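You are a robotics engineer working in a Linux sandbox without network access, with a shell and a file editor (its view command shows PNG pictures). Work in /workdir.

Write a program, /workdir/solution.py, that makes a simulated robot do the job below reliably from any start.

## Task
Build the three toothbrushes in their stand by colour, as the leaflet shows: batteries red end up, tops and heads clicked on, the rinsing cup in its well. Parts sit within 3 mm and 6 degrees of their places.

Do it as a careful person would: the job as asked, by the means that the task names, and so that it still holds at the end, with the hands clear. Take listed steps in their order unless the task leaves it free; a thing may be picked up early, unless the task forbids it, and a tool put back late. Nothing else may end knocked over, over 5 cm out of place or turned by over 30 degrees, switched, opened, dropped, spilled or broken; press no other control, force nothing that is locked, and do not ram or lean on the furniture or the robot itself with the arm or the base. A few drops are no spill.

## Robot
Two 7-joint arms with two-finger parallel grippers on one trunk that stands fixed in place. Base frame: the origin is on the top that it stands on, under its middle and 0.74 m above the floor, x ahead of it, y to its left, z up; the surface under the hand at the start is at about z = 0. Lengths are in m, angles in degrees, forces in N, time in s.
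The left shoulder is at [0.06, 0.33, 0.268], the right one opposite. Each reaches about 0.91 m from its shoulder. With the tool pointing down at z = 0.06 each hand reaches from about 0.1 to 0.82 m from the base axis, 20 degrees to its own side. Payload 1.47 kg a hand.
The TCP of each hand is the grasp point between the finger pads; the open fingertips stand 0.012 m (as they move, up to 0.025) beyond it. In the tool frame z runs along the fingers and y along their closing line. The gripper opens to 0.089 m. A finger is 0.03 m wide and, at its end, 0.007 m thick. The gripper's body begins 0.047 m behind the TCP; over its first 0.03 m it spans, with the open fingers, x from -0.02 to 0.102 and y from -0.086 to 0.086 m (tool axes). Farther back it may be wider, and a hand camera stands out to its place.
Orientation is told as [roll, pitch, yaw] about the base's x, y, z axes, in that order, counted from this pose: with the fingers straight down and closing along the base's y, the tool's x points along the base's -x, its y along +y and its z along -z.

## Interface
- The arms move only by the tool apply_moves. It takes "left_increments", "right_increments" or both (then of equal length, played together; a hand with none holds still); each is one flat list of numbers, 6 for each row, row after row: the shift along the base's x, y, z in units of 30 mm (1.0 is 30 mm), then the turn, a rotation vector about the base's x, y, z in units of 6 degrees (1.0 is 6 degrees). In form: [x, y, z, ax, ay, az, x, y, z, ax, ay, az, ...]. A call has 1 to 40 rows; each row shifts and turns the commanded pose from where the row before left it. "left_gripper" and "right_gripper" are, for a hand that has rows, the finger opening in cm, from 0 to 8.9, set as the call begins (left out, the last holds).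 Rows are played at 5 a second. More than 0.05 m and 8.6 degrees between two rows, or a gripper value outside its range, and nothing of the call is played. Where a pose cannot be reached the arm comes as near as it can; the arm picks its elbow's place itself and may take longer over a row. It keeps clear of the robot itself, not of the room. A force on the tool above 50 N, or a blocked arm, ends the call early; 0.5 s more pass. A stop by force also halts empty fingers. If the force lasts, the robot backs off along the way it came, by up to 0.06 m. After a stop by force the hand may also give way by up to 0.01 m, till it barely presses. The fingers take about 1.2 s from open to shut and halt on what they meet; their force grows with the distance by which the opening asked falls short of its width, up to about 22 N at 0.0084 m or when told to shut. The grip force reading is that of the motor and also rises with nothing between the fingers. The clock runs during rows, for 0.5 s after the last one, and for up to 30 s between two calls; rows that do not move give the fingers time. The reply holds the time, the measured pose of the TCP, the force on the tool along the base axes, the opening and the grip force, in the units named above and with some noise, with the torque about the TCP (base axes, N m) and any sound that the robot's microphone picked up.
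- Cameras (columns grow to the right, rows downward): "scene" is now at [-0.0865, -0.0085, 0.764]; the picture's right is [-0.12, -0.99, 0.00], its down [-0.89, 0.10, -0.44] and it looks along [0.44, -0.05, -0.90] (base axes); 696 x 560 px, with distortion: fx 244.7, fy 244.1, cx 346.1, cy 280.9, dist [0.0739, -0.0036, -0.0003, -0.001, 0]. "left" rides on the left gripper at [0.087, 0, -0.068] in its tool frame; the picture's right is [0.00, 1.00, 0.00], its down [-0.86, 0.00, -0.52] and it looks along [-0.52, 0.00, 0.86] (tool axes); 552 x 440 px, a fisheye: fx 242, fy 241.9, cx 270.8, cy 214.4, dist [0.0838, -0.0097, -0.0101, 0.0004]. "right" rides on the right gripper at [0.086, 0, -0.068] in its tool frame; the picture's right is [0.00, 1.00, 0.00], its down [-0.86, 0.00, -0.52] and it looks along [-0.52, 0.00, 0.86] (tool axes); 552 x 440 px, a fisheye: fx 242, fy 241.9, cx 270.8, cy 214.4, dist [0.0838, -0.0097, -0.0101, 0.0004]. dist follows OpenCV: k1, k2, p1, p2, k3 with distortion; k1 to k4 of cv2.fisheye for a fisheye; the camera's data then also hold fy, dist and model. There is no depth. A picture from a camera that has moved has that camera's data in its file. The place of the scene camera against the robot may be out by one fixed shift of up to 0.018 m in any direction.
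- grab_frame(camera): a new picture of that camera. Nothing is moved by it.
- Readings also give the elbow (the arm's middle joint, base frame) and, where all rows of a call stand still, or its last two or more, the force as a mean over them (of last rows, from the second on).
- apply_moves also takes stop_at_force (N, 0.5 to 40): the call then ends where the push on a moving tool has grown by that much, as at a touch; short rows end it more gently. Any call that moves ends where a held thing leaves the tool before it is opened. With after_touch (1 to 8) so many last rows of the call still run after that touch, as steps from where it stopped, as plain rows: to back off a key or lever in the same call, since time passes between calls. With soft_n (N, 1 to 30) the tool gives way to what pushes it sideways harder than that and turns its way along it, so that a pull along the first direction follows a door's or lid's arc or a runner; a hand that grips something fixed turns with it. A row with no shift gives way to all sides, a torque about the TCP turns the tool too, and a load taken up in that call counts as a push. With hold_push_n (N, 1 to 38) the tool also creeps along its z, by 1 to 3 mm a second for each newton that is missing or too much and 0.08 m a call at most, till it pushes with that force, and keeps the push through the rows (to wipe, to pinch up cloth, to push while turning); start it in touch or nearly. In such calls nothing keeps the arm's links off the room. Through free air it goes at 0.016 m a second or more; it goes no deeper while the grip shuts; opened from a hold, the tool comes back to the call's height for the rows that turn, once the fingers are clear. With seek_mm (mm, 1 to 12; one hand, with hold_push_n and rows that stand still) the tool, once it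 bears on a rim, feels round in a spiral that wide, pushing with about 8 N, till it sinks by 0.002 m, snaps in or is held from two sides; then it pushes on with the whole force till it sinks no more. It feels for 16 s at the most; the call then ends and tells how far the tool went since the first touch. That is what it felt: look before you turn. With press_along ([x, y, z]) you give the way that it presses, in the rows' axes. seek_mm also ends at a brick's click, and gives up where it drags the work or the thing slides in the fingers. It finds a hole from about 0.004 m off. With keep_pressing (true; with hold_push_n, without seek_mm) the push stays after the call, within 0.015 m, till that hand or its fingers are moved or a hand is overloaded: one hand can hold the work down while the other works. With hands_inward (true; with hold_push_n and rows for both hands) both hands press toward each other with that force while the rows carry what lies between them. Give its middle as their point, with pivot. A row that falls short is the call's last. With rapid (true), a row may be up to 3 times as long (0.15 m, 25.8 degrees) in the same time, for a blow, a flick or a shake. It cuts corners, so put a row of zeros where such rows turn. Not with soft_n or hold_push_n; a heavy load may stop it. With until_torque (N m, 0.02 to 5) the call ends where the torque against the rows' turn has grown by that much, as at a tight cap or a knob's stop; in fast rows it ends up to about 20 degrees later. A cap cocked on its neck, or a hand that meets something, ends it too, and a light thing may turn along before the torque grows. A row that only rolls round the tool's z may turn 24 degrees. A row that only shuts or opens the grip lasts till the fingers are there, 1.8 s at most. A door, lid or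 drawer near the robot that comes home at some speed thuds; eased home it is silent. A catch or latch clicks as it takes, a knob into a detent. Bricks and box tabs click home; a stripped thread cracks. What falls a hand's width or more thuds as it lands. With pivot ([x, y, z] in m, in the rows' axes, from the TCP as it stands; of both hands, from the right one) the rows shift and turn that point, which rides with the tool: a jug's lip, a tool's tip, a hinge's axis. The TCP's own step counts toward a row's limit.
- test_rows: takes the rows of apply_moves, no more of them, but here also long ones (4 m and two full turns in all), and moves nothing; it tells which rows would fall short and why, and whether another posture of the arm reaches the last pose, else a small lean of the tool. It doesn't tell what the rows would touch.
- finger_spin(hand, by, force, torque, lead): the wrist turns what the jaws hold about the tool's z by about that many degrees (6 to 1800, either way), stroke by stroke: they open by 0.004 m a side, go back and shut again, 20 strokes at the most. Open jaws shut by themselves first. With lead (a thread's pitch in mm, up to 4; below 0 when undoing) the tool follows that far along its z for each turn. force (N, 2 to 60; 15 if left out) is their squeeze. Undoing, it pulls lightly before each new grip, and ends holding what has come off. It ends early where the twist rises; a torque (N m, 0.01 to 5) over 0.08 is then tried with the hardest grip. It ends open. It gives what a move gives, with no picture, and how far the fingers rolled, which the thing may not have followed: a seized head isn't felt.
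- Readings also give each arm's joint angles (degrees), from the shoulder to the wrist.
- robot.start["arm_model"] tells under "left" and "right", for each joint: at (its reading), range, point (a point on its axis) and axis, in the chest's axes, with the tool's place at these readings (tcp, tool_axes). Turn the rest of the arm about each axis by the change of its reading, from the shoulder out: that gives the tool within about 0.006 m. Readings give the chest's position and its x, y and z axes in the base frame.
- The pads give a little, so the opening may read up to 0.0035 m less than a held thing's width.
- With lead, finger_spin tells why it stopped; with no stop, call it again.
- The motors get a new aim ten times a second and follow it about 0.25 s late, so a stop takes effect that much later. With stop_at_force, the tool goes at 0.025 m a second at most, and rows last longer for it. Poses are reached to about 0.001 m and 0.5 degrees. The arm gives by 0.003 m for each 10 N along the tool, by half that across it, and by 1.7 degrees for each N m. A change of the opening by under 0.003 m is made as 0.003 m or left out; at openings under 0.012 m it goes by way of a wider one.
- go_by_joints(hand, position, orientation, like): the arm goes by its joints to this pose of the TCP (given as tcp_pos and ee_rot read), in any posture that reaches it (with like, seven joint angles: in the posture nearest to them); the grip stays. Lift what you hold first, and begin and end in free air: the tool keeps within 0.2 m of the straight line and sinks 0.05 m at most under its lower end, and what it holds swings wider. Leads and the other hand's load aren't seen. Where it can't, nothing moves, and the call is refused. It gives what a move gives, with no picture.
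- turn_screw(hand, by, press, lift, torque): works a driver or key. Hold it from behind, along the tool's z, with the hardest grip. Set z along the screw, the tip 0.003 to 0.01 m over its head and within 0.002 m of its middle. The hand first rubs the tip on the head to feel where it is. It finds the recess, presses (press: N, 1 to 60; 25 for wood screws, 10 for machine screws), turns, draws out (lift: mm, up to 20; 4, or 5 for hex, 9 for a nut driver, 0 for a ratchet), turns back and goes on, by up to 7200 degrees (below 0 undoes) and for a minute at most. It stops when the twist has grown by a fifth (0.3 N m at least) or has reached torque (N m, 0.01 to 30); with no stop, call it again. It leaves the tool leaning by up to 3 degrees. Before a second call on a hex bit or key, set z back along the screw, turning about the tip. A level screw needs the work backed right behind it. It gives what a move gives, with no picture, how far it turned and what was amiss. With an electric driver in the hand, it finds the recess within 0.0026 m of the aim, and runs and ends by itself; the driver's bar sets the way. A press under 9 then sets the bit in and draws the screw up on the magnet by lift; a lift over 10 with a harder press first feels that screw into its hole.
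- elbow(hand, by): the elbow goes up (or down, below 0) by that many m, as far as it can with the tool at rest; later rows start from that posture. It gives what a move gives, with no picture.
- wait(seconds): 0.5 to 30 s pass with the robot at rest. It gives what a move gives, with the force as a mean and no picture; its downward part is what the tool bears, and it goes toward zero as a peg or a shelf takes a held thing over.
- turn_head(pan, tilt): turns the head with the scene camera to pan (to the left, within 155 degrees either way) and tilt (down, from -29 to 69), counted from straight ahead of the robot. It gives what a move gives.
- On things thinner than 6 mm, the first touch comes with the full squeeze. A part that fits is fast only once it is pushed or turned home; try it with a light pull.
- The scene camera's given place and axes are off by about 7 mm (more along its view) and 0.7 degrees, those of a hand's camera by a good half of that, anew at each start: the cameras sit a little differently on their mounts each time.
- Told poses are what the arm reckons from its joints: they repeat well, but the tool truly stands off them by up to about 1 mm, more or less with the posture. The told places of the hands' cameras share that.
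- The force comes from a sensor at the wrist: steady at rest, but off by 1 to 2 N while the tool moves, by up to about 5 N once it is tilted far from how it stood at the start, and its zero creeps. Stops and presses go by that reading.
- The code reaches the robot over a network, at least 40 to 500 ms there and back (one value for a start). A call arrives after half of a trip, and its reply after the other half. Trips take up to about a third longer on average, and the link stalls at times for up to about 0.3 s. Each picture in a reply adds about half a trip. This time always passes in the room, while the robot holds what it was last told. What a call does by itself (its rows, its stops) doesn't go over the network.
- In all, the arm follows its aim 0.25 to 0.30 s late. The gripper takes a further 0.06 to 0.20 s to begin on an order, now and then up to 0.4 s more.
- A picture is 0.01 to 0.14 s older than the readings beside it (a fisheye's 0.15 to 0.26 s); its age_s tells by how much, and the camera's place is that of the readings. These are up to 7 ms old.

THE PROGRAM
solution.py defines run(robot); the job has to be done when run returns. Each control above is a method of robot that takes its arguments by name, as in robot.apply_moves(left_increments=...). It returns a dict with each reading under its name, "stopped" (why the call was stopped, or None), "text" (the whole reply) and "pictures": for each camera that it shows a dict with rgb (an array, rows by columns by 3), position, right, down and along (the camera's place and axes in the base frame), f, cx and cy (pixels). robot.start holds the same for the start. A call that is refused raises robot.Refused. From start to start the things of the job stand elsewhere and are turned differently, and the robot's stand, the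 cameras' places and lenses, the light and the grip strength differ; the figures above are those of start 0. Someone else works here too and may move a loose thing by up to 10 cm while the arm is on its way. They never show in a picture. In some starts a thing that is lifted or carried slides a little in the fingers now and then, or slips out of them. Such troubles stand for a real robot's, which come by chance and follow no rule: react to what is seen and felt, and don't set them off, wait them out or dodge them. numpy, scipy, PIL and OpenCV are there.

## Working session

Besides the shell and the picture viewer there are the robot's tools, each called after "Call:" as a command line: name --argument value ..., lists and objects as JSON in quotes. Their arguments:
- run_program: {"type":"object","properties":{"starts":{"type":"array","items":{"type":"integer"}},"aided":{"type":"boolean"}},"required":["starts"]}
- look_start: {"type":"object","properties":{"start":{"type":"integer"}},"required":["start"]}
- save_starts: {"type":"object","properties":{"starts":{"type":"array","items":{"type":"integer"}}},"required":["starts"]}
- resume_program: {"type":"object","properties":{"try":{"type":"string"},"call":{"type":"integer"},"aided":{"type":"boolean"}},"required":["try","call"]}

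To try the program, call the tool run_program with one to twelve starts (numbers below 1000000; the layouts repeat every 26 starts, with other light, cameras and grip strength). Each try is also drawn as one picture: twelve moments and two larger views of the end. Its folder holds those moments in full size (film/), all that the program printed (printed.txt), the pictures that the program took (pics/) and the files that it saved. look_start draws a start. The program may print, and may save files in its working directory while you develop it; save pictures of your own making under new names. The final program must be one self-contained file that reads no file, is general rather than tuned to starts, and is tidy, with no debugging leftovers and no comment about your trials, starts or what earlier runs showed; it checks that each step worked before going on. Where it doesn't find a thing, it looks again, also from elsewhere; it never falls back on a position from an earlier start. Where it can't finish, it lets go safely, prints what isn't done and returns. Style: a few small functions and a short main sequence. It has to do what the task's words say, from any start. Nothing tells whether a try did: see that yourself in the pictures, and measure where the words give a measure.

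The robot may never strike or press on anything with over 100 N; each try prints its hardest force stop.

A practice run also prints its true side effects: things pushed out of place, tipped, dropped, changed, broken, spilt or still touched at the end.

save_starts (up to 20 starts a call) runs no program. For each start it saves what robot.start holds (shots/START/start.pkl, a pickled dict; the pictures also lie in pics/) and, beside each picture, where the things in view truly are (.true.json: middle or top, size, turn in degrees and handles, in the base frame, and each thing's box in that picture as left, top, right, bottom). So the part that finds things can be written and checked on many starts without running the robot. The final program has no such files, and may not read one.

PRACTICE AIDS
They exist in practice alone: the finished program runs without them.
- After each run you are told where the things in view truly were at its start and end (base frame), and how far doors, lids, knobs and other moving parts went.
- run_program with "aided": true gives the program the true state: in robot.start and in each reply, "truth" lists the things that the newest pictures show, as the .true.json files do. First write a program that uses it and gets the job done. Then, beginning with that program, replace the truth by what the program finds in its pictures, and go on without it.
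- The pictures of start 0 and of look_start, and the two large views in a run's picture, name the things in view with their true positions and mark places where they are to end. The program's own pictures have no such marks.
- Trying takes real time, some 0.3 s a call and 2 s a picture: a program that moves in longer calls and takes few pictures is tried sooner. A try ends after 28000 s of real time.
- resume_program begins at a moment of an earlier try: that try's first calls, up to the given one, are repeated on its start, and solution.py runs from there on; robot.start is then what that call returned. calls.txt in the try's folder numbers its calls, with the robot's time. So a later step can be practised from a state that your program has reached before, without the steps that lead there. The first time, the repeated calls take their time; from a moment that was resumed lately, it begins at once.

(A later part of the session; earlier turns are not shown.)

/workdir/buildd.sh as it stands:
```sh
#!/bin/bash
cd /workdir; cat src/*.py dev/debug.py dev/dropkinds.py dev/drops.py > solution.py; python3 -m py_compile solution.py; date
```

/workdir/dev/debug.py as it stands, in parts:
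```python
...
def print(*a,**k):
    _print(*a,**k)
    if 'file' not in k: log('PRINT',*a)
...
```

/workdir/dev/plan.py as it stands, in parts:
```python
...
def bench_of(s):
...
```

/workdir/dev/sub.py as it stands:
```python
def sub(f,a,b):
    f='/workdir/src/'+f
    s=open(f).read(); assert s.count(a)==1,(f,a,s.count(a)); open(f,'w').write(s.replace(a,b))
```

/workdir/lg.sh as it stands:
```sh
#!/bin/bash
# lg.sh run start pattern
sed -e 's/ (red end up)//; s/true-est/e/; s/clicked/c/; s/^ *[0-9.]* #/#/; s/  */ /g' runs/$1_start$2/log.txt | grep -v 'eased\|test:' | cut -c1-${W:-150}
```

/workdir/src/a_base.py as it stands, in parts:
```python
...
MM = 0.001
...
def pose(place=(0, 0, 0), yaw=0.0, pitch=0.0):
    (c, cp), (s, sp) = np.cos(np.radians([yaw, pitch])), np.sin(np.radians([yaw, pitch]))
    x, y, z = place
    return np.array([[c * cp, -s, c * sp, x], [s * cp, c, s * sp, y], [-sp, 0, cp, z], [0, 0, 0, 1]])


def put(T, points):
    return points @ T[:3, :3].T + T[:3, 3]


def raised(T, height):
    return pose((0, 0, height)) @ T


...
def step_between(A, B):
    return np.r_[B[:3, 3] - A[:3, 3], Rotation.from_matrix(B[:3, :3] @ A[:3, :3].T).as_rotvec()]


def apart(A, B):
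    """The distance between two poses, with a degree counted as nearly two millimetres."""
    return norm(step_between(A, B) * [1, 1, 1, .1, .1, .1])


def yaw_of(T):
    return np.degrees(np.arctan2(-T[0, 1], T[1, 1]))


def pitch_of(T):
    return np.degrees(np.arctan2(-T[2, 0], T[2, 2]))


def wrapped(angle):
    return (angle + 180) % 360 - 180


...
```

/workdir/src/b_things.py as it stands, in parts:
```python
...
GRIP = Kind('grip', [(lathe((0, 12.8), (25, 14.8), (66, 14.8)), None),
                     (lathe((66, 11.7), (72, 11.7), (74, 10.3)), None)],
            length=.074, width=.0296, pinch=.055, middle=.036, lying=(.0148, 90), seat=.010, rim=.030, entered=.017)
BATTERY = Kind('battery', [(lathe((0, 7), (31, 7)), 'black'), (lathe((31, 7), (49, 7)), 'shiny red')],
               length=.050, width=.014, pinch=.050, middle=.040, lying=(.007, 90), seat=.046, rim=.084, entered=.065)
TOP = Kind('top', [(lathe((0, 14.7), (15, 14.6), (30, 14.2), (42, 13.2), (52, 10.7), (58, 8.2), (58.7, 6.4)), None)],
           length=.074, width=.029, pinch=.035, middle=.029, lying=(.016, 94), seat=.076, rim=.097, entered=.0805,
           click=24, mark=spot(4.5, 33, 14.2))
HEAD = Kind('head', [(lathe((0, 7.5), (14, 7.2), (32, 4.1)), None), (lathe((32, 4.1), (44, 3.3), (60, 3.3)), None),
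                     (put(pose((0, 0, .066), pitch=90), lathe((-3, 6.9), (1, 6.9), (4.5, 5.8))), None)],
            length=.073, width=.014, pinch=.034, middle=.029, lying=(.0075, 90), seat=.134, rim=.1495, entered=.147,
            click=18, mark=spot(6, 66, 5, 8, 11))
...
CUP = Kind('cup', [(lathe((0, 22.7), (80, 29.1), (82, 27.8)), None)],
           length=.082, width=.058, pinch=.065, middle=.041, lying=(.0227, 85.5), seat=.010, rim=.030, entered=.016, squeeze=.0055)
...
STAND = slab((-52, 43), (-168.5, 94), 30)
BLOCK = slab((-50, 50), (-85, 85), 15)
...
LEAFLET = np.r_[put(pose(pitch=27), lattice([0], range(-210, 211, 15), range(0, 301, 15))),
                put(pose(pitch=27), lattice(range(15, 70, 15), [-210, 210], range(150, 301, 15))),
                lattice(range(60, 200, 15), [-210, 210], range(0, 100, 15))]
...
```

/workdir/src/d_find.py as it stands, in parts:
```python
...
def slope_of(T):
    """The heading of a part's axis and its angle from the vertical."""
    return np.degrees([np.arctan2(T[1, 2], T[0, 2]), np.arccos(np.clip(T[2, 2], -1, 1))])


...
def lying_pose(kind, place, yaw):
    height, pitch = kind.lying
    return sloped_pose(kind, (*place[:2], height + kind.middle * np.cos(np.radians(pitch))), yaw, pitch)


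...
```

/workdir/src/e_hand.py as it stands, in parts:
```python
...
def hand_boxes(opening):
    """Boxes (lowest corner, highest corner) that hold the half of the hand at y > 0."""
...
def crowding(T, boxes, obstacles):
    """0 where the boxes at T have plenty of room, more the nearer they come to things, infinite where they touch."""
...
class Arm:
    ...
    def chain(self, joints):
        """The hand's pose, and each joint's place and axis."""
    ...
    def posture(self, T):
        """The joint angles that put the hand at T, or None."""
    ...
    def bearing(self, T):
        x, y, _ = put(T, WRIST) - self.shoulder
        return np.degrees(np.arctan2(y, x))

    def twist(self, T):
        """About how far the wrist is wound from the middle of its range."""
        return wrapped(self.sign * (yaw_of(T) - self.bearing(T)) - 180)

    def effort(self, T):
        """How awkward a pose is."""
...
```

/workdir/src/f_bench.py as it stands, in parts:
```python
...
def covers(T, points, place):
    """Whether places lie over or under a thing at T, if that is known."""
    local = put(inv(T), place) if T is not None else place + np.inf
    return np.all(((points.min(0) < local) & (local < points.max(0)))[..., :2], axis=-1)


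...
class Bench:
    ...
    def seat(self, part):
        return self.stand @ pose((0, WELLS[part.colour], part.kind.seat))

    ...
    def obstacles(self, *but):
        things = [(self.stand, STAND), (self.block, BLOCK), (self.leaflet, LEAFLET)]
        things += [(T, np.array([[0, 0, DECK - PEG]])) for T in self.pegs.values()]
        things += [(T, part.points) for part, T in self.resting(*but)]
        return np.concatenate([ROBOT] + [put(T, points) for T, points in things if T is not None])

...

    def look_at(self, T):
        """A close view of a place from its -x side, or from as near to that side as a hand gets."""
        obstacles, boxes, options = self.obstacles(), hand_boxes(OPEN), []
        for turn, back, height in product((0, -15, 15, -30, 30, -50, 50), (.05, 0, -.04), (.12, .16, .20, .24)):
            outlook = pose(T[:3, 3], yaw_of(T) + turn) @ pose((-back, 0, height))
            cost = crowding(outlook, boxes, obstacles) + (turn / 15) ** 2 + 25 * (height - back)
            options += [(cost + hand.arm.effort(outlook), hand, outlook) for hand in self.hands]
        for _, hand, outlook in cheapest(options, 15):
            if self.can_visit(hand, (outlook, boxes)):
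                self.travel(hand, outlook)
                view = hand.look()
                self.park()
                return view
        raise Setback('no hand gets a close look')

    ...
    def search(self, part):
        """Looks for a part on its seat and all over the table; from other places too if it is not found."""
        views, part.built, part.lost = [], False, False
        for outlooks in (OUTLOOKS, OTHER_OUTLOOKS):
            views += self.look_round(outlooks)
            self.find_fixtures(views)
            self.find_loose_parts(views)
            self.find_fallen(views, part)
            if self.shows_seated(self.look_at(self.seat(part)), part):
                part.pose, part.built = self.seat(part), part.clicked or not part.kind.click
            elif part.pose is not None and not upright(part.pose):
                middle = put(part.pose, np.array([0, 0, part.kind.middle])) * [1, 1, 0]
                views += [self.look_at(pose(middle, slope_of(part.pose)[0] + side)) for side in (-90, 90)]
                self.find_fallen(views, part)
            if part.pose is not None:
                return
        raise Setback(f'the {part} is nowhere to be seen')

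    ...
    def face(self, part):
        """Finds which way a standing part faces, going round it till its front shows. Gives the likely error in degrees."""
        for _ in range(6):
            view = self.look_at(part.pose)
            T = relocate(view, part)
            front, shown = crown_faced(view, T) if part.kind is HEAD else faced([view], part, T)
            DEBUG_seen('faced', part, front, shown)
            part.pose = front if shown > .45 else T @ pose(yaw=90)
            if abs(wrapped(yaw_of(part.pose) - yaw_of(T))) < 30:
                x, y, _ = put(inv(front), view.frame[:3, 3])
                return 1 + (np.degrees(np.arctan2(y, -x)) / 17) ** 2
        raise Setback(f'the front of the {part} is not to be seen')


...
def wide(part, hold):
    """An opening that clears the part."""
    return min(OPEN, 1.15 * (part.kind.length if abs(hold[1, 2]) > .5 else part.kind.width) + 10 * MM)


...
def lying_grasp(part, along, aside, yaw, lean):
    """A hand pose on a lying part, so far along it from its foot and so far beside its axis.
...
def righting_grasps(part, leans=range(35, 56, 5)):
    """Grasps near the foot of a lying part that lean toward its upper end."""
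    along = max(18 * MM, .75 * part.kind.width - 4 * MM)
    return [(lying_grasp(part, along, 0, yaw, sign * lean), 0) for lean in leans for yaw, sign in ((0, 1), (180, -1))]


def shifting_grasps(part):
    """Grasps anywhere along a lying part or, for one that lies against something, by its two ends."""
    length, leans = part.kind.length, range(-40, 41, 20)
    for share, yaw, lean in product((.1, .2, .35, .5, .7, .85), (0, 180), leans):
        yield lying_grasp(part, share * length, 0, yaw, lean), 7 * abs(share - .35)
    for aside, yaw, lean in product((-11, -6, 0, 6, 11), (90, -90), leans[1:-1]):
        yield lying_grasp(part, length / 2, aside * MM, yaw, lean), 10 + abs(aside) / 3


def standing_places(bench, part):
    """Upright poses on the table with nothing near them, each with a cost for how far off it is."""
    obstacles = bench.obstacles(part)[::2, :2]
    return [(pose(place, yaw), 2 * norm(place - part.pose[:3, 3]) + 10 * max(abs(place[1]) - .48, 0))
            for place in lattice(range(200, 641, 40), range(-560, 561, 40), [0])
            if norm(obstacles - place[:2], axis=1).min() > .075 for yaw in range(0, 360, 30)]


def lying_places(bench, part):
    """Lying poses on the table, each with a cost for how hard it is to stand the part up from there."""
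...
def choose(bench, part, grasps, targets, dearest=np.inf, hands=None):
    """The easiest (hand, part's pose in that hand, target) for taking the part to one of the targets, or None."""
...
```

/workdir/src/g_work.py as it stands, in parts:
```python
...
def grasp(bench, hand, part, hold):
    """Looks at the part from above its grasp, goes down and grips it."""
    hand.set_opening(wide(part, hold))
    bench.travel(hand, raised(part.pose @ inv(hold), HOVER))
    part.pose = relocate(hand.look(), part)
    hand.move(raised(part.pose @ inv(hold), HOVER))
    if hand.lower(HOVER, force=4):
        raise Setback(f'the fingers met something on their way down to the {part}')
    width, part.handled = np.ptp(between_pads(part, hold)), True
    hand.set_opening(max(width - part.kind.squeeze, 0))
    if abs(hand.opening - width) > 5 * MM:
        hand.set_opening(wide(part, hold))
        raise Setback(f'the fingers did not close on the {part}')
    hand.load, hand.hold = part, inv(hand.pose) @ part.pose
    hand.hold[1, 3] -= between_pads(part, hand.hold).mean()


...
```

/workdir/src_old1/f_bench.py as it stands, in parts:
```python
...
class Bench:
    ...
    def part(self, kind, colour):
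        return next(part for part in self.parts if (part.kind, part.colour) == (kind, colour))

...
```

```bash
cd /workdir/dev && python3 - <<'EOF'
from sub import sub
sub('f_bench.py', """    for share, yaw, lean in product((.1, .2, .35, .5, .7, .85), (0, 180), leans):
        yield lying_grasp(part, share * length, 0, yaw, lean), 7 * abs(share - .35)
""", """    for share, (yaw, sign), lean in product((.1, .2, .35, .5, .7, .85), ((0, 1), (180, -1)), leans):
        if (share - .5) * lean < 6.5:       # else the pads would only catch its end
            yield lying_grasp(part, share * length, 0, yaw, sign * lean), 7 * abs(share - .35)
""")
sub('g_work.py', """    if abs(hand.opening - width) > 5 * MM:
""", """    if not -5 * MM < hand.opening - width < 8 * MM:
""")
sub('f_bench.py', """            if abs(wrapped(yaw_of(part.pose) - yaw_of(T))) < 30:
""", """            if abs(wrapped(yaw_of(part.pose) - yaw_of(T))) < 30 or part.kind is HEAD and shown > .9:
""")
EOF
cat > t35.py <<'EOF'
import plan
from plan import *
B=plan.B=bench_of(14); p=[q for q in B.parts if q.kind is TOP][0]
p.pose=lying_pose(TOP,(.0005+.029*np.cos(np.radians(-66)),.181+.029*np.sin(np.radians(-66))),-66)
ob=B.obstacles(p)
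for h in B.hands:
  for G,c in list(shifting_grasps(p))+righting_grasps(p):
    hold=inv(G)@p.pose; bx=hand_boxes(wide(p,hold))
    e=h.arm.effort(G); po=h.arm.posture(G); cr=[crowding(raised(G,z),bx,ob) for z in(0,.03,.07)]
    if max(cr)<np.inf: print(h.side,G[:3,3],round(yaw_of(G)),round(pitch_of(G)),round(e,1),None if po is None else po.round(),np.round(cr,1))
print(B.hands[0].arm.range)
EOF
python3 t35.py | head -70
```

```text
Traceback (most recent call last):
  File "/workdir/dev/t35.py", line 3, in <module>
    B=plan.B=bench_of(14); p=[q for q in B.parts if q.kind is TOP][0]
             ~~~~~~~~^^^^
  File "/workdir/dev/plan.py", line 9, in bench_of
    T=truth(s); b=Bench(Rb(s)); b.stand=true_stand(T)
  File "/workdir/lay.py", line 6, in truth
    for t in json.load(open(f'shots/{s}/pics/000_{c}.true.json'))['things']:
                       ~~~~^^^^^^^^^^^^^^^^^^^^^^^^^^^^^^^^^^^^^
FileNotFoundError: [Errno 2] No such file or directory: 'shots/14/pics/000_scene.true.json'
```

```bash
cd /workdir && python3 dev/t35.py | head -70
```

```text
left [0.02 0.15 0.03] -66 0 3.5 None [2.3 2.3 1.7]
left [0.02 0.15 0.03] 114 0 3.3 None [2.5 2.3 1.7]
right [0.02 0.15 0.03] -66 0 14.5 [ 95.  21.   0. 127.  -0.  32. -19.] [2.3 2.3 1.7]
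right [0.02 0.15 0.03] 114 0 15.6 [ 95.  21.   0. 127.  -0.  32. 161.] [2.5 2.3 1.7]
[[-175. -116. -175.   -3. -175.  -95. -175.]
 [ 175.  118.  175.  181.  175.  178.  175.]]
```

```bash
cd /workdir && cat >> dev/t35.py <<'EOF'
h=B.hands[0]; a=h.arm
G=[G for G,c in shifting_grasps(p) if abs(pitch_of(G))<1 and abs(G[0,3]-.02)<.01][0]
for z in (0,.02,.05,.1,.15):
    T=raised(G,z); joints=np.array([-a.sign*a.bearing(T),-20,0,110,0,80,a.twist(T)])
    for i in range(30):
        H,places,axes=a.chain(joints)
        jac=np.c_[np.cross(axes,H[:3,3]-places),axes].T*(np.arange(7)!=2)
        step=np.degrees(np.linalg.pinv(jac)@step_between(H,T)); joints+=step*min(1,20/abs(step).max())
    print(z,joints.round(),apart(H,T))
EOF
python3 dev/t35.py | tail -5
```

```text
0 [ 106.  -37.    0.  187.   -0.   30. -140.] 2.3195950539199274e-16
0.02 [ 106.  -46.    0.  186.   -0.   40. -140.] 2.617589254301327e-16
0.05 [ 106.  -56.    0.  184.   -0.   52. -140.] 1.6885237745162344e-16
0.1 [ 106.  -64.    0.  178.   -0.   66. -140.] 1.8303286793603107e-16
0.15 [ 106.  -66.    0.  171.   -0.   76. -140.] 2.7881595277655723e-16
```

```bash
cd /workdir && cat > dev/t36.py <<'EOF'
import plan
from plan import *
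rng=np.random.default_rng(int(sys.argv[1]))
off.DEBUG_plan=lambda *a:None
res=[]
t0=time.time()
while time.time()-t0<float(sys.argv[2]):
    s=int(rng.integers(26)); B=plan.B=bench_of(s)
    k=[GRIP,BATTERY,TOP,HEAD][rng.integers(4)]; order=[GRIP,BATTERY,TOP,HEAD,CUP]
    if any(q.pose is None for q in B.parts): continue
    for q in B.parts:
        if order.index(q.kind)<order.index(k): q.built=True; q.pose=B.seat(q)
    p=[q for q in B.parts if q.kind is k][rng.integers(3)]
    u=rng.choice([0,rng.uniform(),rng.uniform()]); c=(1-u)*p.pose[:2,3]+u*B.seat(p)[:2,3]+rng.normal(0,.06,2)
    T=lying_pose(k,c,rng.uniform(0,360)); ob=B.obstacles(p); P=put(T,p.points)
    if covers(B.stand,STAND,P).any() or covers(B.block,BLOCK,P).any() or covers(B.leaflet,LEAFLET,P).any(): continue
    d=norm(ob[:,None]-P[::4],axis=2).min()
    if d<.004 or min(norm(c-[.06,y]) for y in(.33,-.33))<.07: continue
    p.pose=T
    a=choose(B,p,righting_grasps(p),standing_places(B,p),dearest=9)
    b=a or choose(B,p,shifting_grasps(p),lying_places(B,p))
    res.append((a is not None,b is not None))
    if b is None: print(s,k.name,c.round(3),round(slope_of(T)[0]),'gap',round(d*1e3),'near',ob[norm(ob[:,None]-P[::4],axis=2).min(1).argmin()].round(2),flush=True)
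print(len(res),np.mean(res,0))
EOF
(python3 dev/t36.py 1 400 > /tmp/a1.txt &); python3 dev/t36.py 2 400; sleep 15; cat /tmp/a1.txt
```

```text
12 battery [ 0.23 -0.41] -3 gap 10 near [ 0.23 -0.42  0.  ]
171 [0.48 0.99]
14 battery [0.07 0.01] 132 gap 19 near [0.04 0.   0.  ]
17 battery [ 0.05 -0.04] -19 gap 6 near [ 0.02 -0.04  0.01]
173 [0.51 0.99]
```

```bash
cd /workdir/dev && python3 - <<'EOF'
from sub import sub
sub('f_bench.py', """    def look_at(self, T):
        \"\"\"A close view of a place from its -x side, or from as near to that side as a hand gets.\"\"\"""", """    def look_at(self, T, turns=(0, -15, 15, -30, 30, -50, 50)):
        \"\"\"A close view of a place from its -x side, or by the least of these turns away from it that a hand manages.\"\"\"""")
sub('f_bench.py', "product((0, -15, 15, -30, 30, -50, 50), (.05,", "product(turns, (.05,")
sub('f_bench.py', """                views += [self.look_at(pose(middle, slope_of(part.pose)[0] + side)) for side in (-90, 90)]
""", """                views += [self.look_at(pose(middle, slope_of(part.pose)[0] + side), range(-150, 151, 30)) for side in (-90, 90)]
""")
EOF
cd .. && ./buildd.sh
```

```text
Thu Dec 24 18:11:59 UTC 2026
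```

Call:
run_program --starts '[57,63,67,68,69,70,71]' --aided true

```text
start 57: the program ran to its end; ended at 2223 s after 1083 calls; force stops 0; side effects: none; picture: runs/034_start57/film.png
truly, at the start (base frame, m): toothbrush stand middle [0.229, -0.038, 0.015], turned -16.0 degrees; rinsing cup middle [0.166, -0.3, 0.041], turned 88.0 degrees; blue brush grip middle [0.457, 0.004, 0.037], turned 162.0 degrees; battery middle [0.183, -0.159, 0.025], turned -144.0 degrees; pink brush grip middle [0.237, 0.178, 0.037], turned 49.0 degrees; battery middle [0.288, -0.226, 0.025], turned 99.0 degrees; green brush grip middle [0.318, 0.1, 0.037], turned 51.0 degrees; battery middle [0.453, -0.075, 0.025], turned 23.0 degrees; blue motor top middle [0.286, 0.329, 0.014], turned -83.0 degrees; blue brush head middle [0.427, -0.258, 0.054], turned -83.0 degrees; pink motor top middle [0.434, 0.171, 0.014], turned 144.0 degrees; pink brush head middle [0.433, -0.307, 0.054], turned -82.0 degrees; green motor top middle [0.508, 0.244, 0.014], turned 97.0 degrees; green brush head middle [0.42, -0.208, 0.054], turned -83.0 degrees; parts block middle [0.4, -0.261, 0.016], turned -83.0 degrees; leaflet middle [0.666, 0.045, 0.133], turned -91.0 degrees
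truly, at the end (base frame, m): toothbrush stand middle [0.229, -0.038, 0.015], turned -16.0 degrees; rinsing cup middle [0.317, -0.059, 0.051], turned -64.0 degrees; blue brush grip middle [0.136, -0.007, 0.047], turned 170.0 degrees; pink brush grip middle [0.195, -0.024, 0.047], turned 18.0 degrees; green brush grip middle [0.252, -0.04, 0.047], turned 51.0 degrees; blue motor top middle [0.136, -0.007, 0.113], turned -16.0 degrees; blue brush head middle [0.135, -0.009, 0.171], turned -17.0 degrees; pink motor top middle [0.195, -0.024, 0.113], turned -18.0 degrees; pink brush head middle [0.194, -0.025, 0.171], turned -16.0 degrees; green motor top middle [0.252, -0.04, 0.113], turned -16.0 degrees; green brush head middle [0.252, -0.041, 0.171], turned -16.0 degrees; parts block middle [0.4, -0.26, 0.016], turned -83.0 degrees
the blue grip slipped out of the fingers; looking again
the blue battery (red end up) slipped out of the fingers; looking again
the pink battery (red end up) slipped out of the fingers; looking again
the pink top slipped out of the fingers; looking again
the pink head slipped out of the fingers; looking again
the yellow cup slipped out of the fingers; looking again
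the toothbrushes are built and the cup is in its well

start 63: the program ran to its end; ended at 2471 s after 1554 calls; force stops 0; side effects: none; picture: runs/034_start63/film.png
truly, at the start (base frame, m): toothbrush stand middle [0.281, 0.05, 0.015], turned -92.0 degrees; rinsing cup middle [0.275, -0.369, 0.041], turned 103.0 degrees; blue brush grip middle [0.195, 0.449, 0.037], turned -114.0 degrees; battery middle [0.173, 0.072, 0.025], turned -38.0 degrees; pink brush grip middle [0.162, 0.218, 0.037], turned -139.0 degrees; battery middle [0.437, -0.042, 0.025], turned 150.0 degrees; green brush grip middle [0.442, 0.121, 0.037], turned -166.0 degrees; battery middle [0.104, -0.091, 0.025], turned -175.0 degrees; blue motor top middle [0.401, 0.42, 0.014], turned -30.0 degrees; blue brush head middle [0.32, -0.207, 0.054], turned -106.0 degrees; pink motor top middle [0.434, 0.227, 0.014], turned -175.0 degrees; pink brush head middle [0.307, -0.255, 0.054], turned -106.0 degrees; green motor top middle [0.41, 0.327, 0.014], turned -4.0 degrees; green brush head middle [0.334, -0.159, 0.054], turned -106.0 degrees; leaflet middle [0.619, 0.124, 0.133], turned -93.0 degrees; parts block middle [0.295, -0.2, 0.016], turned -106.0 degrees
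truly, at the end (base frame, m): toothbrush stand middle [0.281, 0.05, 0.015], turned -92.0 degrees; rinsing cup middle [0.275, -0.369, 0.041], turned 103.0 degrees; blue brush grip middle [0.289, 0.148, 0.047], turned 169.0 degrees; pink brush grip middle [0.286, 0.088, 0.047], turned -112.0 degrees; green brush grip middle [0.284, 0.028, 0.047], turned 164.0 degrees; blue motor top middle [0.289, 0.148, 0.113], turned -92.0 degrees; blue brush head middle [0.322, 0.088, 0.066], turned -103.0 degrees; pink motor top middle [0.286, 0.088, 0.113], turned -92.0 degrees; pink brush head middle [0.285, 0.088, 0.171], turned -92.0 degrees; green motor top middle [0.284, 0.028, 0.113], turned -90.0 degrees; green brush head middle [0.283, 0.028, 0.171], turned -95.0 degrees; parts block middle [0.294, -0.198, 0.016], turned -105.0 degrees
the pink grip slipped out of the fingers; looking again
the pink battery (red end up) slipped out of the fingers; looking again
the green top slipped out of the fingers; looking again
the fingers met something on their way down to the green top; looking again
the blue head slipped out of the fingers; looking again
the blue head is not where it was; looking again
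the blue head is not where it was; looking again
the blue head is not where it was; looking again
the blue head is not where it was; looking again
the blue head is not where it was; looking again
no hand can get at the blue head; looking again
the blue head is not where it was; looking again
no hand can get at the blue head; looking again
giving up: the blue head cannot be built in
not done: blue head, yellow cup

start 67: the program ran to its end; ended at 2020 s after 1144 calls; force stops 0; side effects: none; picture: runs/034_start67/film.png
truly, at the start (base frame, m): toothbrush stand middle [0.298, 0.16, 0.015], turned 117.0 degrees; rinsing cup middle [0.187, -0.115, 0.041], turned -82.0 degrees; blue brush grip middle [0.461, 0.307, 0.037], turned -172.0 degrees; battery middle [0.431, 0.236, 0.025], turned -32.0 degrees; pink brush grip middle [0.149, 0.474, 0.037], turned 108.0 degrees; battery middle [0.43, -0.303, 0.025], turned -74.0 degrees; green brush grip middle [0.448, 0.118, 0.037], turned 117.0 degrees; battery middle [0.199, -0.173, 0.025], turned -126.0 degrees; blue motor top middle [0.394, 0.466, 0.014], turned -144.0 degrees; blue brush head middle [0.423, -0.15, 0.054], turned -107.0 degrees; pink motor top middle [0.375, 0.346, 0.014], turned -164.0 degrees; pink brush head middle [0.408, -0.198, 0.054], turned -107.0 degrees; green motor top middle [0.275, 0.422, 0.014], turned -22.0 degrees; green brush head middle [0.437, -0.102, 0.054], turned -107.0 degrees; leaflet middle [0.609, 0.114, 0.133], turned -91.0 degrees; parts block middle [0.398, -0.143, 0.016], turned -107.0 degrees
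truly, at the end (base frame, m): toothbrush stand middle [0.298, 0.16, 0.015], turned 117.0 degrees; rinsing cup middle [0.253, 0.238, 0.051], turned -113.0 degrees; blue brush grip middle [0.338, 0.071, 0.047], turned 157.0 degrees; pink brush grip middle [0.311, 0.124, 0.047], turned -1.0 degrees; green brush grip middle [0.284, 0.178, 0.047], turned -84.0 degrees; blue motor top middle [0.338, 0.071, 0.113], turned 116.0 degrees; blue brush head middle [0.339, 0.072, 0.171], turned 117.0 degrees; pink motor top middle [0.311, 0.124, 0.113], turned 120.0 degrees; pink brush head middle [0.312, 0.125, 0.171], turned 117.0 degrees; green motor top middle [0.284, 0.178, 0.113], turned 117.0 degrees; green brush head middle [0.286, 0.179, 0.171], turned 117.0 degrees
the green grip slipped out of the fingers; looking again
the green battery (red end up) slipped out of the fingers; looking again
the pink top slipped out of the fingers; looking again
the green head slipped out of the fingers; looking again
the yellow cup slipped out of the fingers; looking again
the toothbrushes are built and the cup is in its well

start 68: the program ran to its end; ended at 1868 s after 1107 calls; force stops 0; side effects: none; picture: runs/034_start68/film.png
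truly, at the start (base frame, m): toothbrush stand middle [0.231, 0.001, 0.015], turned 79.0 degrees; rinsing cup middle [0.356, -0.326, 0.041], turned 28.0 degrees; blue brush grip middle [0.303, 0.208, 0.037], turned -24.0 degrees; battery middle [0.432, 0.054, 0.025], turned 115.0 degrees; pink brush grip middle [0.156, 0.404, 0.037], turned -43.0 degrees; battery middle [0.393, 0.115, 0.025], turned 28.0 degrees; green brush grip middle [0.346, 0.082, 0.037], turned -56.0 degrees; battery middle [0.301, -0.242, 0.025], turned 83.0 degrees; blue motor top middle [0.371, 0.364, 0.014], turned 84.0 degrees; blue brush head middle [0.504, -0.228, 0.054], turned -94.0 degrees; pink motor top middle [0.52, 0.135, 0.014], turned -96.0 degrees; pink brush head middle [0.501, -0.277, 0.054], turned -94.0 degrees; green motor top middle [0.487, 0.297, 0.014], turned -89.0 degrees; green brush head middle [0.508, -0.178, 0.054], turned -94.0 degrees; leaflet middle [0.665, -0.018, 0.133], turned -88.0 degrees; parts block middle [0.478, -0.226, 0.016], turned -94.0 degrees
truly, at the end (base frame, m): toothbrush stand middle [0.231, 0.001, 0.015], turned 79.0 degrees; rinsing cup middle [0.243, 0.091, 0.051], turned 19.0 degrees; blue brush grip middle [0.208, -0.093, 0.047], turned -79.0 degrees; pink brush grip middle [0.219, -0.034, 0.047], turned -114.0 degrees; green brush grip middle [0.231, 0.024, 0.047], turned -51.0 degrees; blue motor top middle [0.208, -0.093, 0.113], turned 80.0 degrees; blue brush head middle [0.21, -0.094, 0.171], turned 80.0 degrees; pink motor top middle [0.219, -0.034, 0.113], turned 78.0 degrees; pink brush head middle [0.221, -0.035, 0.171], turned 80.0 degrees; green motor top middle [0.231, 0.024, 0.113], turned 81.0 degrees; green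 brush head middle [0.232, 0.024, 0.171], turned 80.0 degrees
the pink grip slipped out of the fingers; looking again
the blue battery (red end up) slipped out of the fingers; looking again
the blue top slipped out of the fingers; looking again
the blue head slipped out of the fingers; looking again
the yellow cup slipped out of the fingers; looking again
the toothbrushes are built and the cup is in its well

start 69: the program ran to its end; ended at 2063 s after 1146 calls; force stops 0; side effects: none; picture: runs/034_start69/film.png
truly, at the start (base frame, m): toothbrush stand middle [0.23, -0.027, 0.015], turned -37.0 degrees; rinsing cup middle [0.185, -0.378, 0.041], turned -91.0 degrees; blue brush grip middle [0.44, 0.195, 0.037], turned 126.0 degrees; battery middle [0.473, 0.06, 0.025], turned -56.0 degrees; pink brush grip middle [0.302, 0.299, 0.037], turned 150.0 degrees; battery middle [0.45, -0.11, 0.025], turned 64.0 degrees; green brush grip middle [0.483, -0.017, 0.037], turned -119.0 degrees; battery middle [0.467, -0.329, 0.025], turned -87.0 degrees; blue motor top middle [0.552, 0.199, 0.014], turned -98.0 degrees; blue brush head middle [0.439, -0.311, 0.054], turned -106.0 degrees; pink motor top middle [0.36, 0.129, 0.014], turned -167.0 degrees; pink brush head middle [0.426, -0.359, 0.054], turned -106.0 degrees; green motor top middle [0.372, 0.212, 0.014], turned -112.0 degrees; green brush head middle [0.453, -0.263, 0.054], turned -106.0 degrees; parts block middle [0.414, -0.304, 0.016], turned -106.0 degrees; leaflet middle [0.666, -0.09, 0.133], turned -87.0 degrees
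truly, at the end (base frame, m): toothbrush stand middle [0.23, -0.027, 0.015], turned -37.0 degrees; rinsing cup middle [0.305, -0.078, 0.051], turned -51.0 degrees; blue brush grip middle [0.154, 0.034, 0.047], turned 74.0 degrees; pink brush grip middle [0.202, -0.002, 0.047], turned 84.0 degrees; green brush grip middle [0.25, -0.038, 0.047], turned -103.0 degrees; blue motor top middle [0.154, 0.034, 0.113], turned -35.0 degrees; blue brush head middle [0.153, 0.032, 0.171], turned -36.0 degrees; pink motor top middle [0.202, -0.002, 0.113], turned -36.0 degrees; pink brush head middle [0.201, -0.003, 0.171], turned -35.0 degrees; green motor top middle [0.25, -0.038, 0.113], turned -36.0 degrees; green brush head middle [0.249, -0.039, 0.171], turned -41.0 degrees; parts block middle [0.414, -0.303, 0.016], turned -106.0 degrees
the green grip slipped out of the fingers; looking again
the green battery (red end up) slipped out of the fingers; looking again
the green top slipped out of the fingers; looking again
the green top slipped out of the fingers; looking again
the green head slipped out of the fingers; looking again
the yellow cup slipped out of the fingers; looking again
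the toothbrushes are built and the cup is in its well

start 70: the program ran to its end; ended at 2291 s after 1295 calls; force stops 0; side effects: none; picture: runs/034_start70/film.png
truly, at the start (base frame, m): toothbrush stand middle [0.321, -0.047, 0.015], turned -9.0 degrees; rinsing cup middle [0.219, -0.245, 0.041], turned -141.0 degrees; blue brush grip middle [0.414, 0.352, 0.037], turned 122.0 degrees; battery middle [0.262, -0.338, 0.025], turned 116.0 degrees; pink brush grip middle [0.316, 0.143, 0.037], turned -72.0 degrees; battery middle [0.239, -0.145, 0.025], turned 155.0 degrees; green brush grip middle [0.253, 0.179, 0.037], turned -2.0 degrees; battery middle [0.302, -0.263, 0.025], turned -178.0 degrees; blue motor top middle [0.484, 0.345, 0.014], turned 118.0 degrees; blue brush head middle [0.428, -0.264, 0.054], turned -95.0 degrees; pink motor top middle [0.335, 0.218, 0.014], turned 1.0 degrees; pink brush head middle [0.423, -0.314, 0.054], turned -95.0 degrees; green motor top middle [0.438, 0.172, 0.014], turned 60.0 degrees; green brush head middle [0.432, -0.214, 0.054], turned -95.0 degrees; leaflet middle [0.603, 0.066, 0.133], turned -93.0 degrees; parts block middle [0.401, -0.262, 0.016], turned -95.0 degrees
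truly, at the end (base frame, m): toothbrush stand middle [0.321, -0.047, 0.015], turned -9.0 degrees; rinsing cup middle [0.411, -0.056, 0.051], turned 78.0 degrees; blue brush grip middle [0.225, -0.028, 0.047], turned 54.0 degrees; pink brush grip middle [0.285, -0.037, 0.047], turned -173.0 degrees; green brush grip middle [0.344, -0.046, 0.047], turned -9.0 degrees; blue motor top middle [0.225, -0.028, 0.113], turned -9.0 degrees; blue brush head middle [0.225, -0.03, 0.171], turned -9.0 degrees; pink motor top middle [0.285, -0.037, 0.113], turned -8.0 degrees; pink brush head middle [0.284, -0.038, 0.171], turned -8.0 degrees; green motor top middle [0.344, -0.046, 0.113], turned -9.0 degrees; green brush head middle [0.344, -0.048, 0.171], turned -8.0 degrees; parts block middle [0.401, -0.262, 0.016], turned -95.0 degrees
the pink grip slipped out of the fingers; looking again
the green battery (red end up) slipped out of the fingers; looking again
the blue top slipped out of the fingers; looking again
the blue head slipped out of the fingers; looking again
the blue head is not where it was; looking again
the blue head is not where it was; looking again
the yellow cup slipped out of the fingers; looking again
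the toothbrushes are built and the cup is in its well

start 71: the program ran to its end; ended at 3160 s after 1809 calls; force stops 0; side effects: none; picture: runs/034_start71/film.png
truly, at the start (base frame, m): toothbrush stand middle [0.273, 0.11, 0.015], turned 134.0 degrees; rinsing cup middle [0.135, -0.193, 0.041], turned 158.0 degrees; blue brush grip middle [0.453, 0.239, 0.037], turned -173.0 degrees; battery middle [0.292, -0.084, 0.025], turned -147.0 degrees; pink brush grip middle [0.192, 0.379, 0.037], turned -141.0 degrees; battery middle [0.238, -0.059, 0.025], turned -41.0 degrees; green brush grip middle [0.285, 0.316, 0.037], turned 105.0 degrees; battery middle [0.339, -0.292, 0.025], turned -5.0 degrees; blue motor top middle [0.416, 0.482, 0.014], turned -61.0 degrees; blue brush head middle [0.497, -0.168, 0.054], turned -96.0 degrees; pink motor top middle [0.391, 0.302, 0.014], turned 179.0 degrees; pink brush head middle [0.492, -0.218, 0.054], turned -96.0 degrees; green motor top middle [0.438, 0.415, 0.014], turned 89.0 degrees; green brush head middle [0.503, -0.119, 0.054], turned -96.0 degrees; parts block middle [0.471, -0.166, 0.016], turned -96.0 degrees; leaflet middle [0.66, 0.094, 0.133], turned -91.0 degrees
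truly, at the end (base frame, m): toothbrush stand middle [0.273, 0.11, 0.015], turned 134.0 degrees; blue brush grip middle [0.338, 0.037, 0.047], turned 56.0 degrees; pink brush grip middle [0.296, 0.081, 0.047], turned 162.0 degrees; green brush grip middle [0.255, 0.123, 0.047], turned 59.0 degrees; blue motor top middle [0.338, 0.037, 0.113], turned 134.0 degrees; blue brush head middle [0.34, 0.038, 0.171], turned 140.0 degrees; pink motor top middle [0.296, 0.081, 0.113], turned 137.0 degrees; pink brush head middle [0.298, 0.082, 0.171], turned 134.0 degrees; green motor top middle [0.255, 0.123, 0.113], turned 135.0 degrees; green brush head middle [0.256, 0.124, 0.171], turned 133.0 degrees
the blue grip slipped out of the fingers; looking again
the blue battery (red end up) slipped out of the fingers; looking again
the pink top slipped out of the fingers; looking again
the green top slipped out of the fingers; looking again
the blue head slipped out of the fingers; looking again
the pink head slipped out of the fingers; looking again
the pink head slipped out of the fingers; looking again
the yellow cup slipped out of the fingers; looking again
the yellow cup is nowhere to be seen; looking again
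the yellow cup is nowhere to be seen; looking again
the yellow cup is nowhere to be seen; looking again
the yellow cup is nowhere to be seen; looking again
the yellow cup is nowhere to be seen; looking again
the yellow cup is nowhere to be seen; looking again
the yellow cup is nowhere to be seen; looking again
the yellow cup is nowhere to be seen; looking again
giving up: the yellow cup cannot be built in
not done: yellow cup
```

```bash
cd /workdir; ./lg.sh 034 71 | awk '/DROP blue head/{f=1} f' | grep -v 'stand\|slow' | head -48; echo ====; ./lg.sh 034 69 | awk '/DROP green head/{f=1} f' | grep -v 'stand\|slow'| head -36
```

```text
#789 DROP blue head 0.5 (435.8 -53.2 187.1)
#790 txt: heard: thud
#791 PRINT the blue head slipped out of the fingers; looking again
#820 fallen blue head 0.87 taken False (439.1 -55.3 5.1) (138.2 85.3) e (1.6 1.9 0.9) tilt 86
#820 found blue head (439.0 -55.5 7.5) (138.0 90.0) e (1.7 1.9 1.5) tilt 86
#827 seated blue head 0.00 0.00 (337.9 36.8 134.0) e (72.3 -69.5 -161.5) tilt 86 dyaw 98
#845 fallen blue head 0.86 taken True (438.9 -55.4 6.3) (138.0 85.3) e (1.8 2.0 -0.3) tilt 86
#846 PLAN blue head left cost 2.9 from (41.5 -3.4 3.3) tw 4 p 15 to (48.0 0.5 3.2) tw -60 p 20
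#852 relocated blue head 0.82 (437.8 -54.7 6.3) e (2.9 1.2 -0.3) tilt 86
#860 set foot (480.8 -29.0 8.4) Fz 0.5 o 10.5
#866 PLAN blue head left cost 3.6 from (48.0 0.5 3.2) tw 112 p -40 to (45.9 -1.2 3.4) tw 92 p 50
#871 relocated blue head 0.48 (480.2 -34.2 7.5) e (2.2 3.6 1.5) tilt 86
#880 set foot (480.0 -0.4 -4.8) Fz 0.2 o 13.3
#895 relocated blue head 0.70 (480.3 -0.0 0.0) e (2.9 -0.1 -0.5) tilt 0 dyaw -53
#895 faced blue head 0.82 (480.3 -0.0 0.0) e (0.7 -0.3 -0.5) tilt 0 dyaw 0
#904 relocated blue head 0.69 (480.6 -0.5 0.0) e (0.4 0.2 -0.5) tilt 0 dyaw 0
#904 faced blue head 0.71 (480.6 -0.5 0.0) e (0.3 0.2 -0.5) tilt 0 dyaw 2
#905 PLAN blue head left cost 0.0 from (48.1 -0.1 4.4) tw -77 p -0 to (33.8 3.7 17.8) tw -90 p -0
#911 relocated blue head 0.72 (480.0 -1.1 0.0) e (0.9 0.8 -0.5) tilt 0 dyaw 2
#919 held 0.58 o 13.3 slid (1.9 1.4 -3.6) e (-1.6 -0.8 3.7) tilt 0 dyaw 2
#926 felt foot (335.0 39.1 146.6) Fz 0.0 o 13.3
#929 held 0.51 o 13.3 slid (-0.2 0.5 -0.0) e (-1.4 -0.9 0.6) tilt 0 dyaw 2
#929 twisted blue head 0.00 (334.8 40.1 169.9) e (-1.5 -0.8 0.6) tilt 0 dyaw 6
#932 lowered foot (338.0 36.0 149.2) Fz -0.3 o 13.3
#939 lowered foot (338.9 36.8 145.5) Fz 0.8 o 13.3
#940 txt: heard: snap
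#940 pressed foot (342.0 33.8 133.3) Fz 17.1 o 13.3
#948 seated blue head 0.89 1.00 (338.4 35.6 133.3) e (-0.2 0.6 1.2) tilt 0 dyaw 6
#952 PLAN pink head right cost 4.1 from (49.2 -22.0 6.2) tw -159 p -0 to (29.6 7.9 17.8) tw 16 p -0
#957 relocated pink head 0.49 (491.4 -219.0 18.0) e (3.1 0.8 -0.5) tilt 0 dyaw 0
#961 txt: stopped in row 4 (right hand): the held thing left the tool; the commanded pose is now the measured one
#961 PRINT the pink head slipped out of the fingers; looking again
#990 fallen pink head 0.85 taken False (536.7 -209.5 8.2) (-18.7 92.5) e (0.0 -0.2 0.3) tilt 91
#990 found pink head (537.0 -209.4 7.5) (-19.1 90.0) e (-0.4 -0.0 -0.5) tilt 91
#997 seated pink head 0.00 0.00 (296.3 80.0 134.0) e (273.9 -300.7 -163.5) tilt 91 dyaw -96
#1011 fallen pink head 0.84 taken False (537.1 -209.3 7.8) (-19.0 91.0) e (-0.4 -0.2 -0.2) tilt 91
#1011 found pink head (537.0 -209.4 7.5) (-19.1 90.0) e (-0.4 -0.0 -0.5) tilt 91
#1012 PLAN pink head right cost 2.1 from (56.1 -21.8 2.8) tw 32 p -0 to (60.0 -23.7 2.8) tw 100 p -0
#1017 relocated pink head 0.95 (537.5 -208.8 7.5) e (-0.8 -0.5 -0.5) tilt 91
#1025 set foot (600.5 -210.9 7.3) Fz 1.2 o 14.3
#1031 PLAN pink head right cost 3.7 from (60.0 -24.5 3.2) tw 82 p -40 to (58.8 -25.9 3.4) tw 88 p 50
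#1036 relocated pink head 0.86 (599.9 -211.8 7.5) e (-0.9 1.3 -0.5) tilt 91
#1045 set foot (600.0 -280.1 1.1) Fz 1.4 o 11.2
#1057 relocated pink head 0.56 (600.2 -280.1 0.0) e (-1.4 -0.1 -0.5) tilt 0 dyaw -1
#1057 faced pink head 0.86 (600.2 -280.1 0.0) e (-1.4 -0.1 -0.5) tilt 0 dyaw -1
#1058 PLAN pink head right cost 2.6 from (60.0 -28.0 4.4) tw -24 p -0 to (29.6 8.0 17.8) tw 16 p -0
#1063 relocated pink head 0.58 (600.5 -280.1 0.0) e (-1.6 -0.1 -0.5) tilt 0 dyaw -1
#1068 txt: stopped in row 1 (right hand): the held thing left the tool; the commanded pose is now the measured one
====
#857 DROP green head 0.7 (329.8 -79.6 211.1)
#858 txt: heard: thud
#859 PRINT the green head slipped out of the fingers; looking again
#888 fallen green head 0.69 taken True (324.7 -77.7 17.0) (178.0 69.7) e (-0.4 2.0 -0.6) tilt 67
#895 seated green head 0.00 0.00 (250.2 -37.1 134.0) e (41.3 -37.9 -141.5) tilt 67 dyaw -58
#911 fallen green head 0.71 taken False (324.5 -77.7 16.9) (177.6 68.3) e (-0.5 1.7 -1.5) tilt 67
#911 found green head (324.7 -77.7 17.0) (178.0 69.7) e (-0.4 2.0 -0.6) tilt 67
#912 PLAN green head right cost 13.7 from (29.0 -7.7 5.6) tw -149 p 60 to (44.0 -10.3 3.2) tw -80 p 40
#917 relocated green head 0.73 (324.3 -78.3 17.0) e (0.0 2.2 -0.6) tilt 67
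#925 set foot (439.9 -148.8 8.6) Fz -3.0 o 6.8
#931 PLAN green head right cost 3.5 from (44.0 -11.5 3.2) tw -45 p -40 to (44.0 -14.4 3.4) tw -91 p 50
#937 relocated green head 0.53 (440.3 -150.7 7.5) e (2.0 2.2 0.5) tilt 87
#946 set foot (440.3 -119.8 -1.9) Fz -4.0 o 12.4
#960 relocated green head 0.71 (439.5 -119.4 0.0) e (3.0 1.4 -0.5) tilt 0 dyaw -90
#960 faced green head 0.95 (439.5 -119.4 0.0) e (0.6 -1.1 -0.5) tilt 0 dyaw -2
#961 PLAN green head right cost 2.8 from (44.0 -11.9 4.4) tw 118 p -0 to (25.0 -3.7 17.8) tw 4 p -0
#966 relocated green head 0.94 (440.4 -119.3 0.0) e (-0.3 -1.2 -0.5) tilt 0 dyaw -2
#974 held 0.80 o 12.4 slid (-0.9 -1.0 -5.3) e (1.1 1.1 1.7) tilt 2 dyaw -10
#981 felt foot (254.3 -38.0 147.7) Fz -1.3 o 12.4
#984 held 0.71 o 12.4 slid (1.2 1.2 -0.0) e (-0.1 0.6 -0.1) tilt 2 dyaw -11
#984 twisted green head 0.00 (255.3 -37.4 169.6) e (0.1 0.4 -0.1) tilt 2 dyaw -6
#986 lowered foot (251.4 -36.5 145.6) Fz -0.3 o 12.4
#987 txt: heard: snap
#987 pressed foot (253.6 -32.8 133.7) Fz 18.3 o 12.4
#995 seated green head 0.96 1.00 (249.9 -37.3 133.4) e (0.6 0.3 1.1) tilt 1 dyaw -5
#999 PLAN yellow cup right cost 1.9 from (18.9 -37.7 7.4) tw -3 p -20 to (30.7 -7.7 8.4) tw 43 p -20
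#1004 relocated yellow cup 0.80 (185.8 -376.8 0.0) e (-0.8 -1.2 0.0) tilt 0
#1010 DROP yellow cup 0.7 (330.5 -209.4 152.3)
#1011 txt: heard: thud
#1012 PRINT the yellow cup slipped out of the fingers; looking again
#1041 fallen yellow cup 0.25 taken False (512.4 -175.3 51.9) (23.8 139.7) e (1.3 3.6 5.4) tilt 87
#1041 found yellow cup (557.4 -124.9 22.7) (-119.6 85.5) e (0.8 -0.6 0.1) tilt 87
#1050 seated yellow cup 0.00 0.00 (303.5 -75.9 10.0) e (234.5 -85.1 -25.0) tilt 87
#1064 fallen yellow cup 0.88 taken False (557.9 -124.5 24.6) (-119.4 88.0) e (0.2 -0.8 -0.1) tilt 87
#1064 found yellow cup (557.4 -124.9 22.7) (-119.6 85.5) e (0.8 -0.6 0.1) tilt 87
#1065 PLAN yellow cup right cost 4.7 from (53.1 -17.2 4.1) tw -59 p 45 to (47.3 -10.8 5.5) tw -73 p -40
```

```bash
cd /workdir && for s in 57 63 67 68 69 70 71; do ./lg.sh 034 $s | grep 'twisted' | sed 's/(.*) e//' | tr '\n' '|'; echo; done; ./lg.sh 034 63 | awk '/DROP blue head/{f=1} f' | grep -v 'stand\|slow'| head -30;  ./lg.sh 034 71 | awk '/DROP yellow/{f=1} f' | head -8
```

```text
#721 twisted blue head 0.00  (0.5 0.2 0.5) tilt 1 dyaw -1|#855 twisted pink head 0.00  (0.5 0.4 0.6) tilt 1 dyaw 0|#895 twisted green head 0.00  (0.6 0.5 0.3) tilt 0 dyaw -0|
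#1008 twisted pink head 0.00  (0.7 -1.3 1.1) tilt 1 dyaw 1|#1048 twisted green head 0.00  (1.1 0.0 -0.0) tilt 1 dyaw -4|
#776 twisted blue head 0.00  (-0.1 1.6 0.3) tilt 0 dyaw 0|#813 twisted pink head 0.00  (0.1 1.3 1.1) tilt 1 dyaw 1|#963 twisted green head 0.00  (0.1 0.2 0.1) tilt 0 dyaw -0|
#877 twisted blue head 0.00  (-1.1 -1.3 0.2) tilt 0 dyaw -1|#911 twisted pink head 0.00  (-2.1 0.4 0.5) tilt 0 dyaw 1|#945 twisted green head 0.00  (-2.0 -0.5 0.9) tilt 1 dyaw 1|
#790 twisted blue head 0.00  (0.6 0.9 0.0) tilt 0 dyaw 0|#826 twisted pink head 0.00  (0.9 -0.1 0.3) tilt 0 dyaw 0|#984 twisted green head 0.00  (0.1 0.4 -0.1) tilt 2 dyaw -6|
#929 twisted pink head 0.00  (1.1 0.1 -0.1) tilt 0 dyaw 1|#965 twisted green head 0.00  (1.1 1.2 1.3) tilt 1 dyaw -0|#1110 twisted blue head 0.00  (0.8 0.6 0.9) tilt 1 dyaw -0|
#929 twisted blue head 0.00  (-1.5 -0.8 0.6) tilt 0 dyaw 6|#1169 twisted pink head 0.00  (-0.1 0.7 0.2) tilt 0 dyaw -0|#1206 twisted green head 0.00  (-0.6 0.1 0.5) tilt 1 dyaw 0|
#812 DROP blue head 0.85 (323.3 87.8 234.7)
#813 txt: heard: thud
#814 PRINT the blue head slipped out of the fingers; looking again
#843 fallen blue head 0.23 taken False (298.9 135.4 48.0) (0.0 0.0) e (23.3 -44.9 -18.5) tilt 0 dyaw -100
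#850 seated blue head 0.00 0.00 (290.0 148.5 134.0) e (34.4 -60.6 -104.5) tilt 0 dyaw -11
#876 fallen blue head 0.82 taken True (325.2 88.5 29.0) (0.0 0.0) e (-3.4 2.0 0.5) tilt 0 dyaw -108
#883 seated blue head 0.00 0.00 (290.1 148.5 134.0) e (34.3 -60.6 -104.5) tilt 0 dyaw -11
#890 relocated blue head 0.64 (325.3 88.4 29.0) e (-3.5 2.1 0.5) tilt 0 dyaw -108
#890 faced blue head 0.35 (325.3 88.4 29.0) e (-0.8 -0.8 0.5) tilt 0 dyaw -4
#899 relocated blue head 0.85 (323.6 88.3 29.0) e (-4.0 -0.5 0.5) tilt 0 dyaw 162
#899 faced blue head 0.74 (323.6 88.3 29.0) e (0.9 -0.8 0.5) tilt 0 dyaw -0
#906 relocated blue head 0.04 (324.6 88.4 29.0) e (-0.1 -1.0 0.5) tilt 0 dyaw -0
#906 PRINT the blue head is not where it was; looking again
#932 fallen blue head 0.18 taken False (292.0 131.8 99.5) (20.3 170.3) e (25.1 -48.3 2.5) tilt 0
#939 seated blue head 0.00 0.00 (290.2 148.6 134.0) e (34.3 -60.7 -104.5) tilt 0 dyaw -11
#965 fallen blue head 0.46 taken True (325.2 87.9 20.8) (0.0 0.0) e (-5.7 0.3 8.7) tilt 0 dyaw 171
#972 seated blue head 0.00 0.00 (289.9 148.7 134.0) e (34.6 -60.8 -104.5) tilt 0 dyaw -11
#981 relocated blue head 0.77 (312.8 89.1 20.8) e (6.7 -0.9 8.7) tilt 0 dyaw 171
#981 faced blue head 0.77 (312.8 89.1 20.8) e (11.6 -1.6 8.7) tilt 0 dyaw -0
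#988 relocated blue head 0.00 (312.8 89.1 20.8) e (11.6 -1.6 8.7) tilt 0 dyaw -0
#988 PRINT the blue head is not where it was; looking again
#989 PLAN pink head right cost 0.4 from (30.9 -25.4 6.2) tw 33 p -0 to (28.8 8.9 17.8) tw 64 p -0
#994 relocated pink head 0.92 (308.8 -254.6 18.0) e (-0.3 -1.1 -0.5) tilt 0 dyaw -0
#1002 held 0.76 o 13.2 slid (-1.4 1.4 -2.3) e (1.7 -0.7 2.2) tilt 1 dyaw 0
#1005 felt foot (287.3 84.7 147.6) Fz 1.1 o 13.2
#1008 held 0.78 o 13.2 slid (0.8 -0.2 0.0) e (0.7 -1.3 1.1) tilt 1 dyaw 0
#1008 twisted pink head 0.00 (287.9 84.0 169.4) e (0.7 -1.3 1.1) tilt 1 dyaw 1
#1014 lowered foot (288.0 89.1 144.9) Fz 1.4 o 13.2
#1015 txt: heard: snap
#1015 pressed foot (290.1 92.8 133.2) Fz 18.2 o 13.2
#1242 DROP yellow cup 0.3 (176.7 -88.9 249.1)
#1243 txt: heard: thud
#1244 txt: heard: thud, thud
#1244 PRINT the yellow cup slipped out of the fingers; looking again
#1284 stand 0.86 (1.0 0.9) 0.1
#1284 seated yellow cup 0.00 0.00 (208.7 170.5 10.0) e (-532.7 -126.5 -764.0) tilt 87
#1319 stand 0.87 (1.0 0.7) 0.2
#1319 seated yellow cup 0.00 0.00 (208.6 170.3 10.0) e (-532.6 -126.3 -764.0) tilt 87
```

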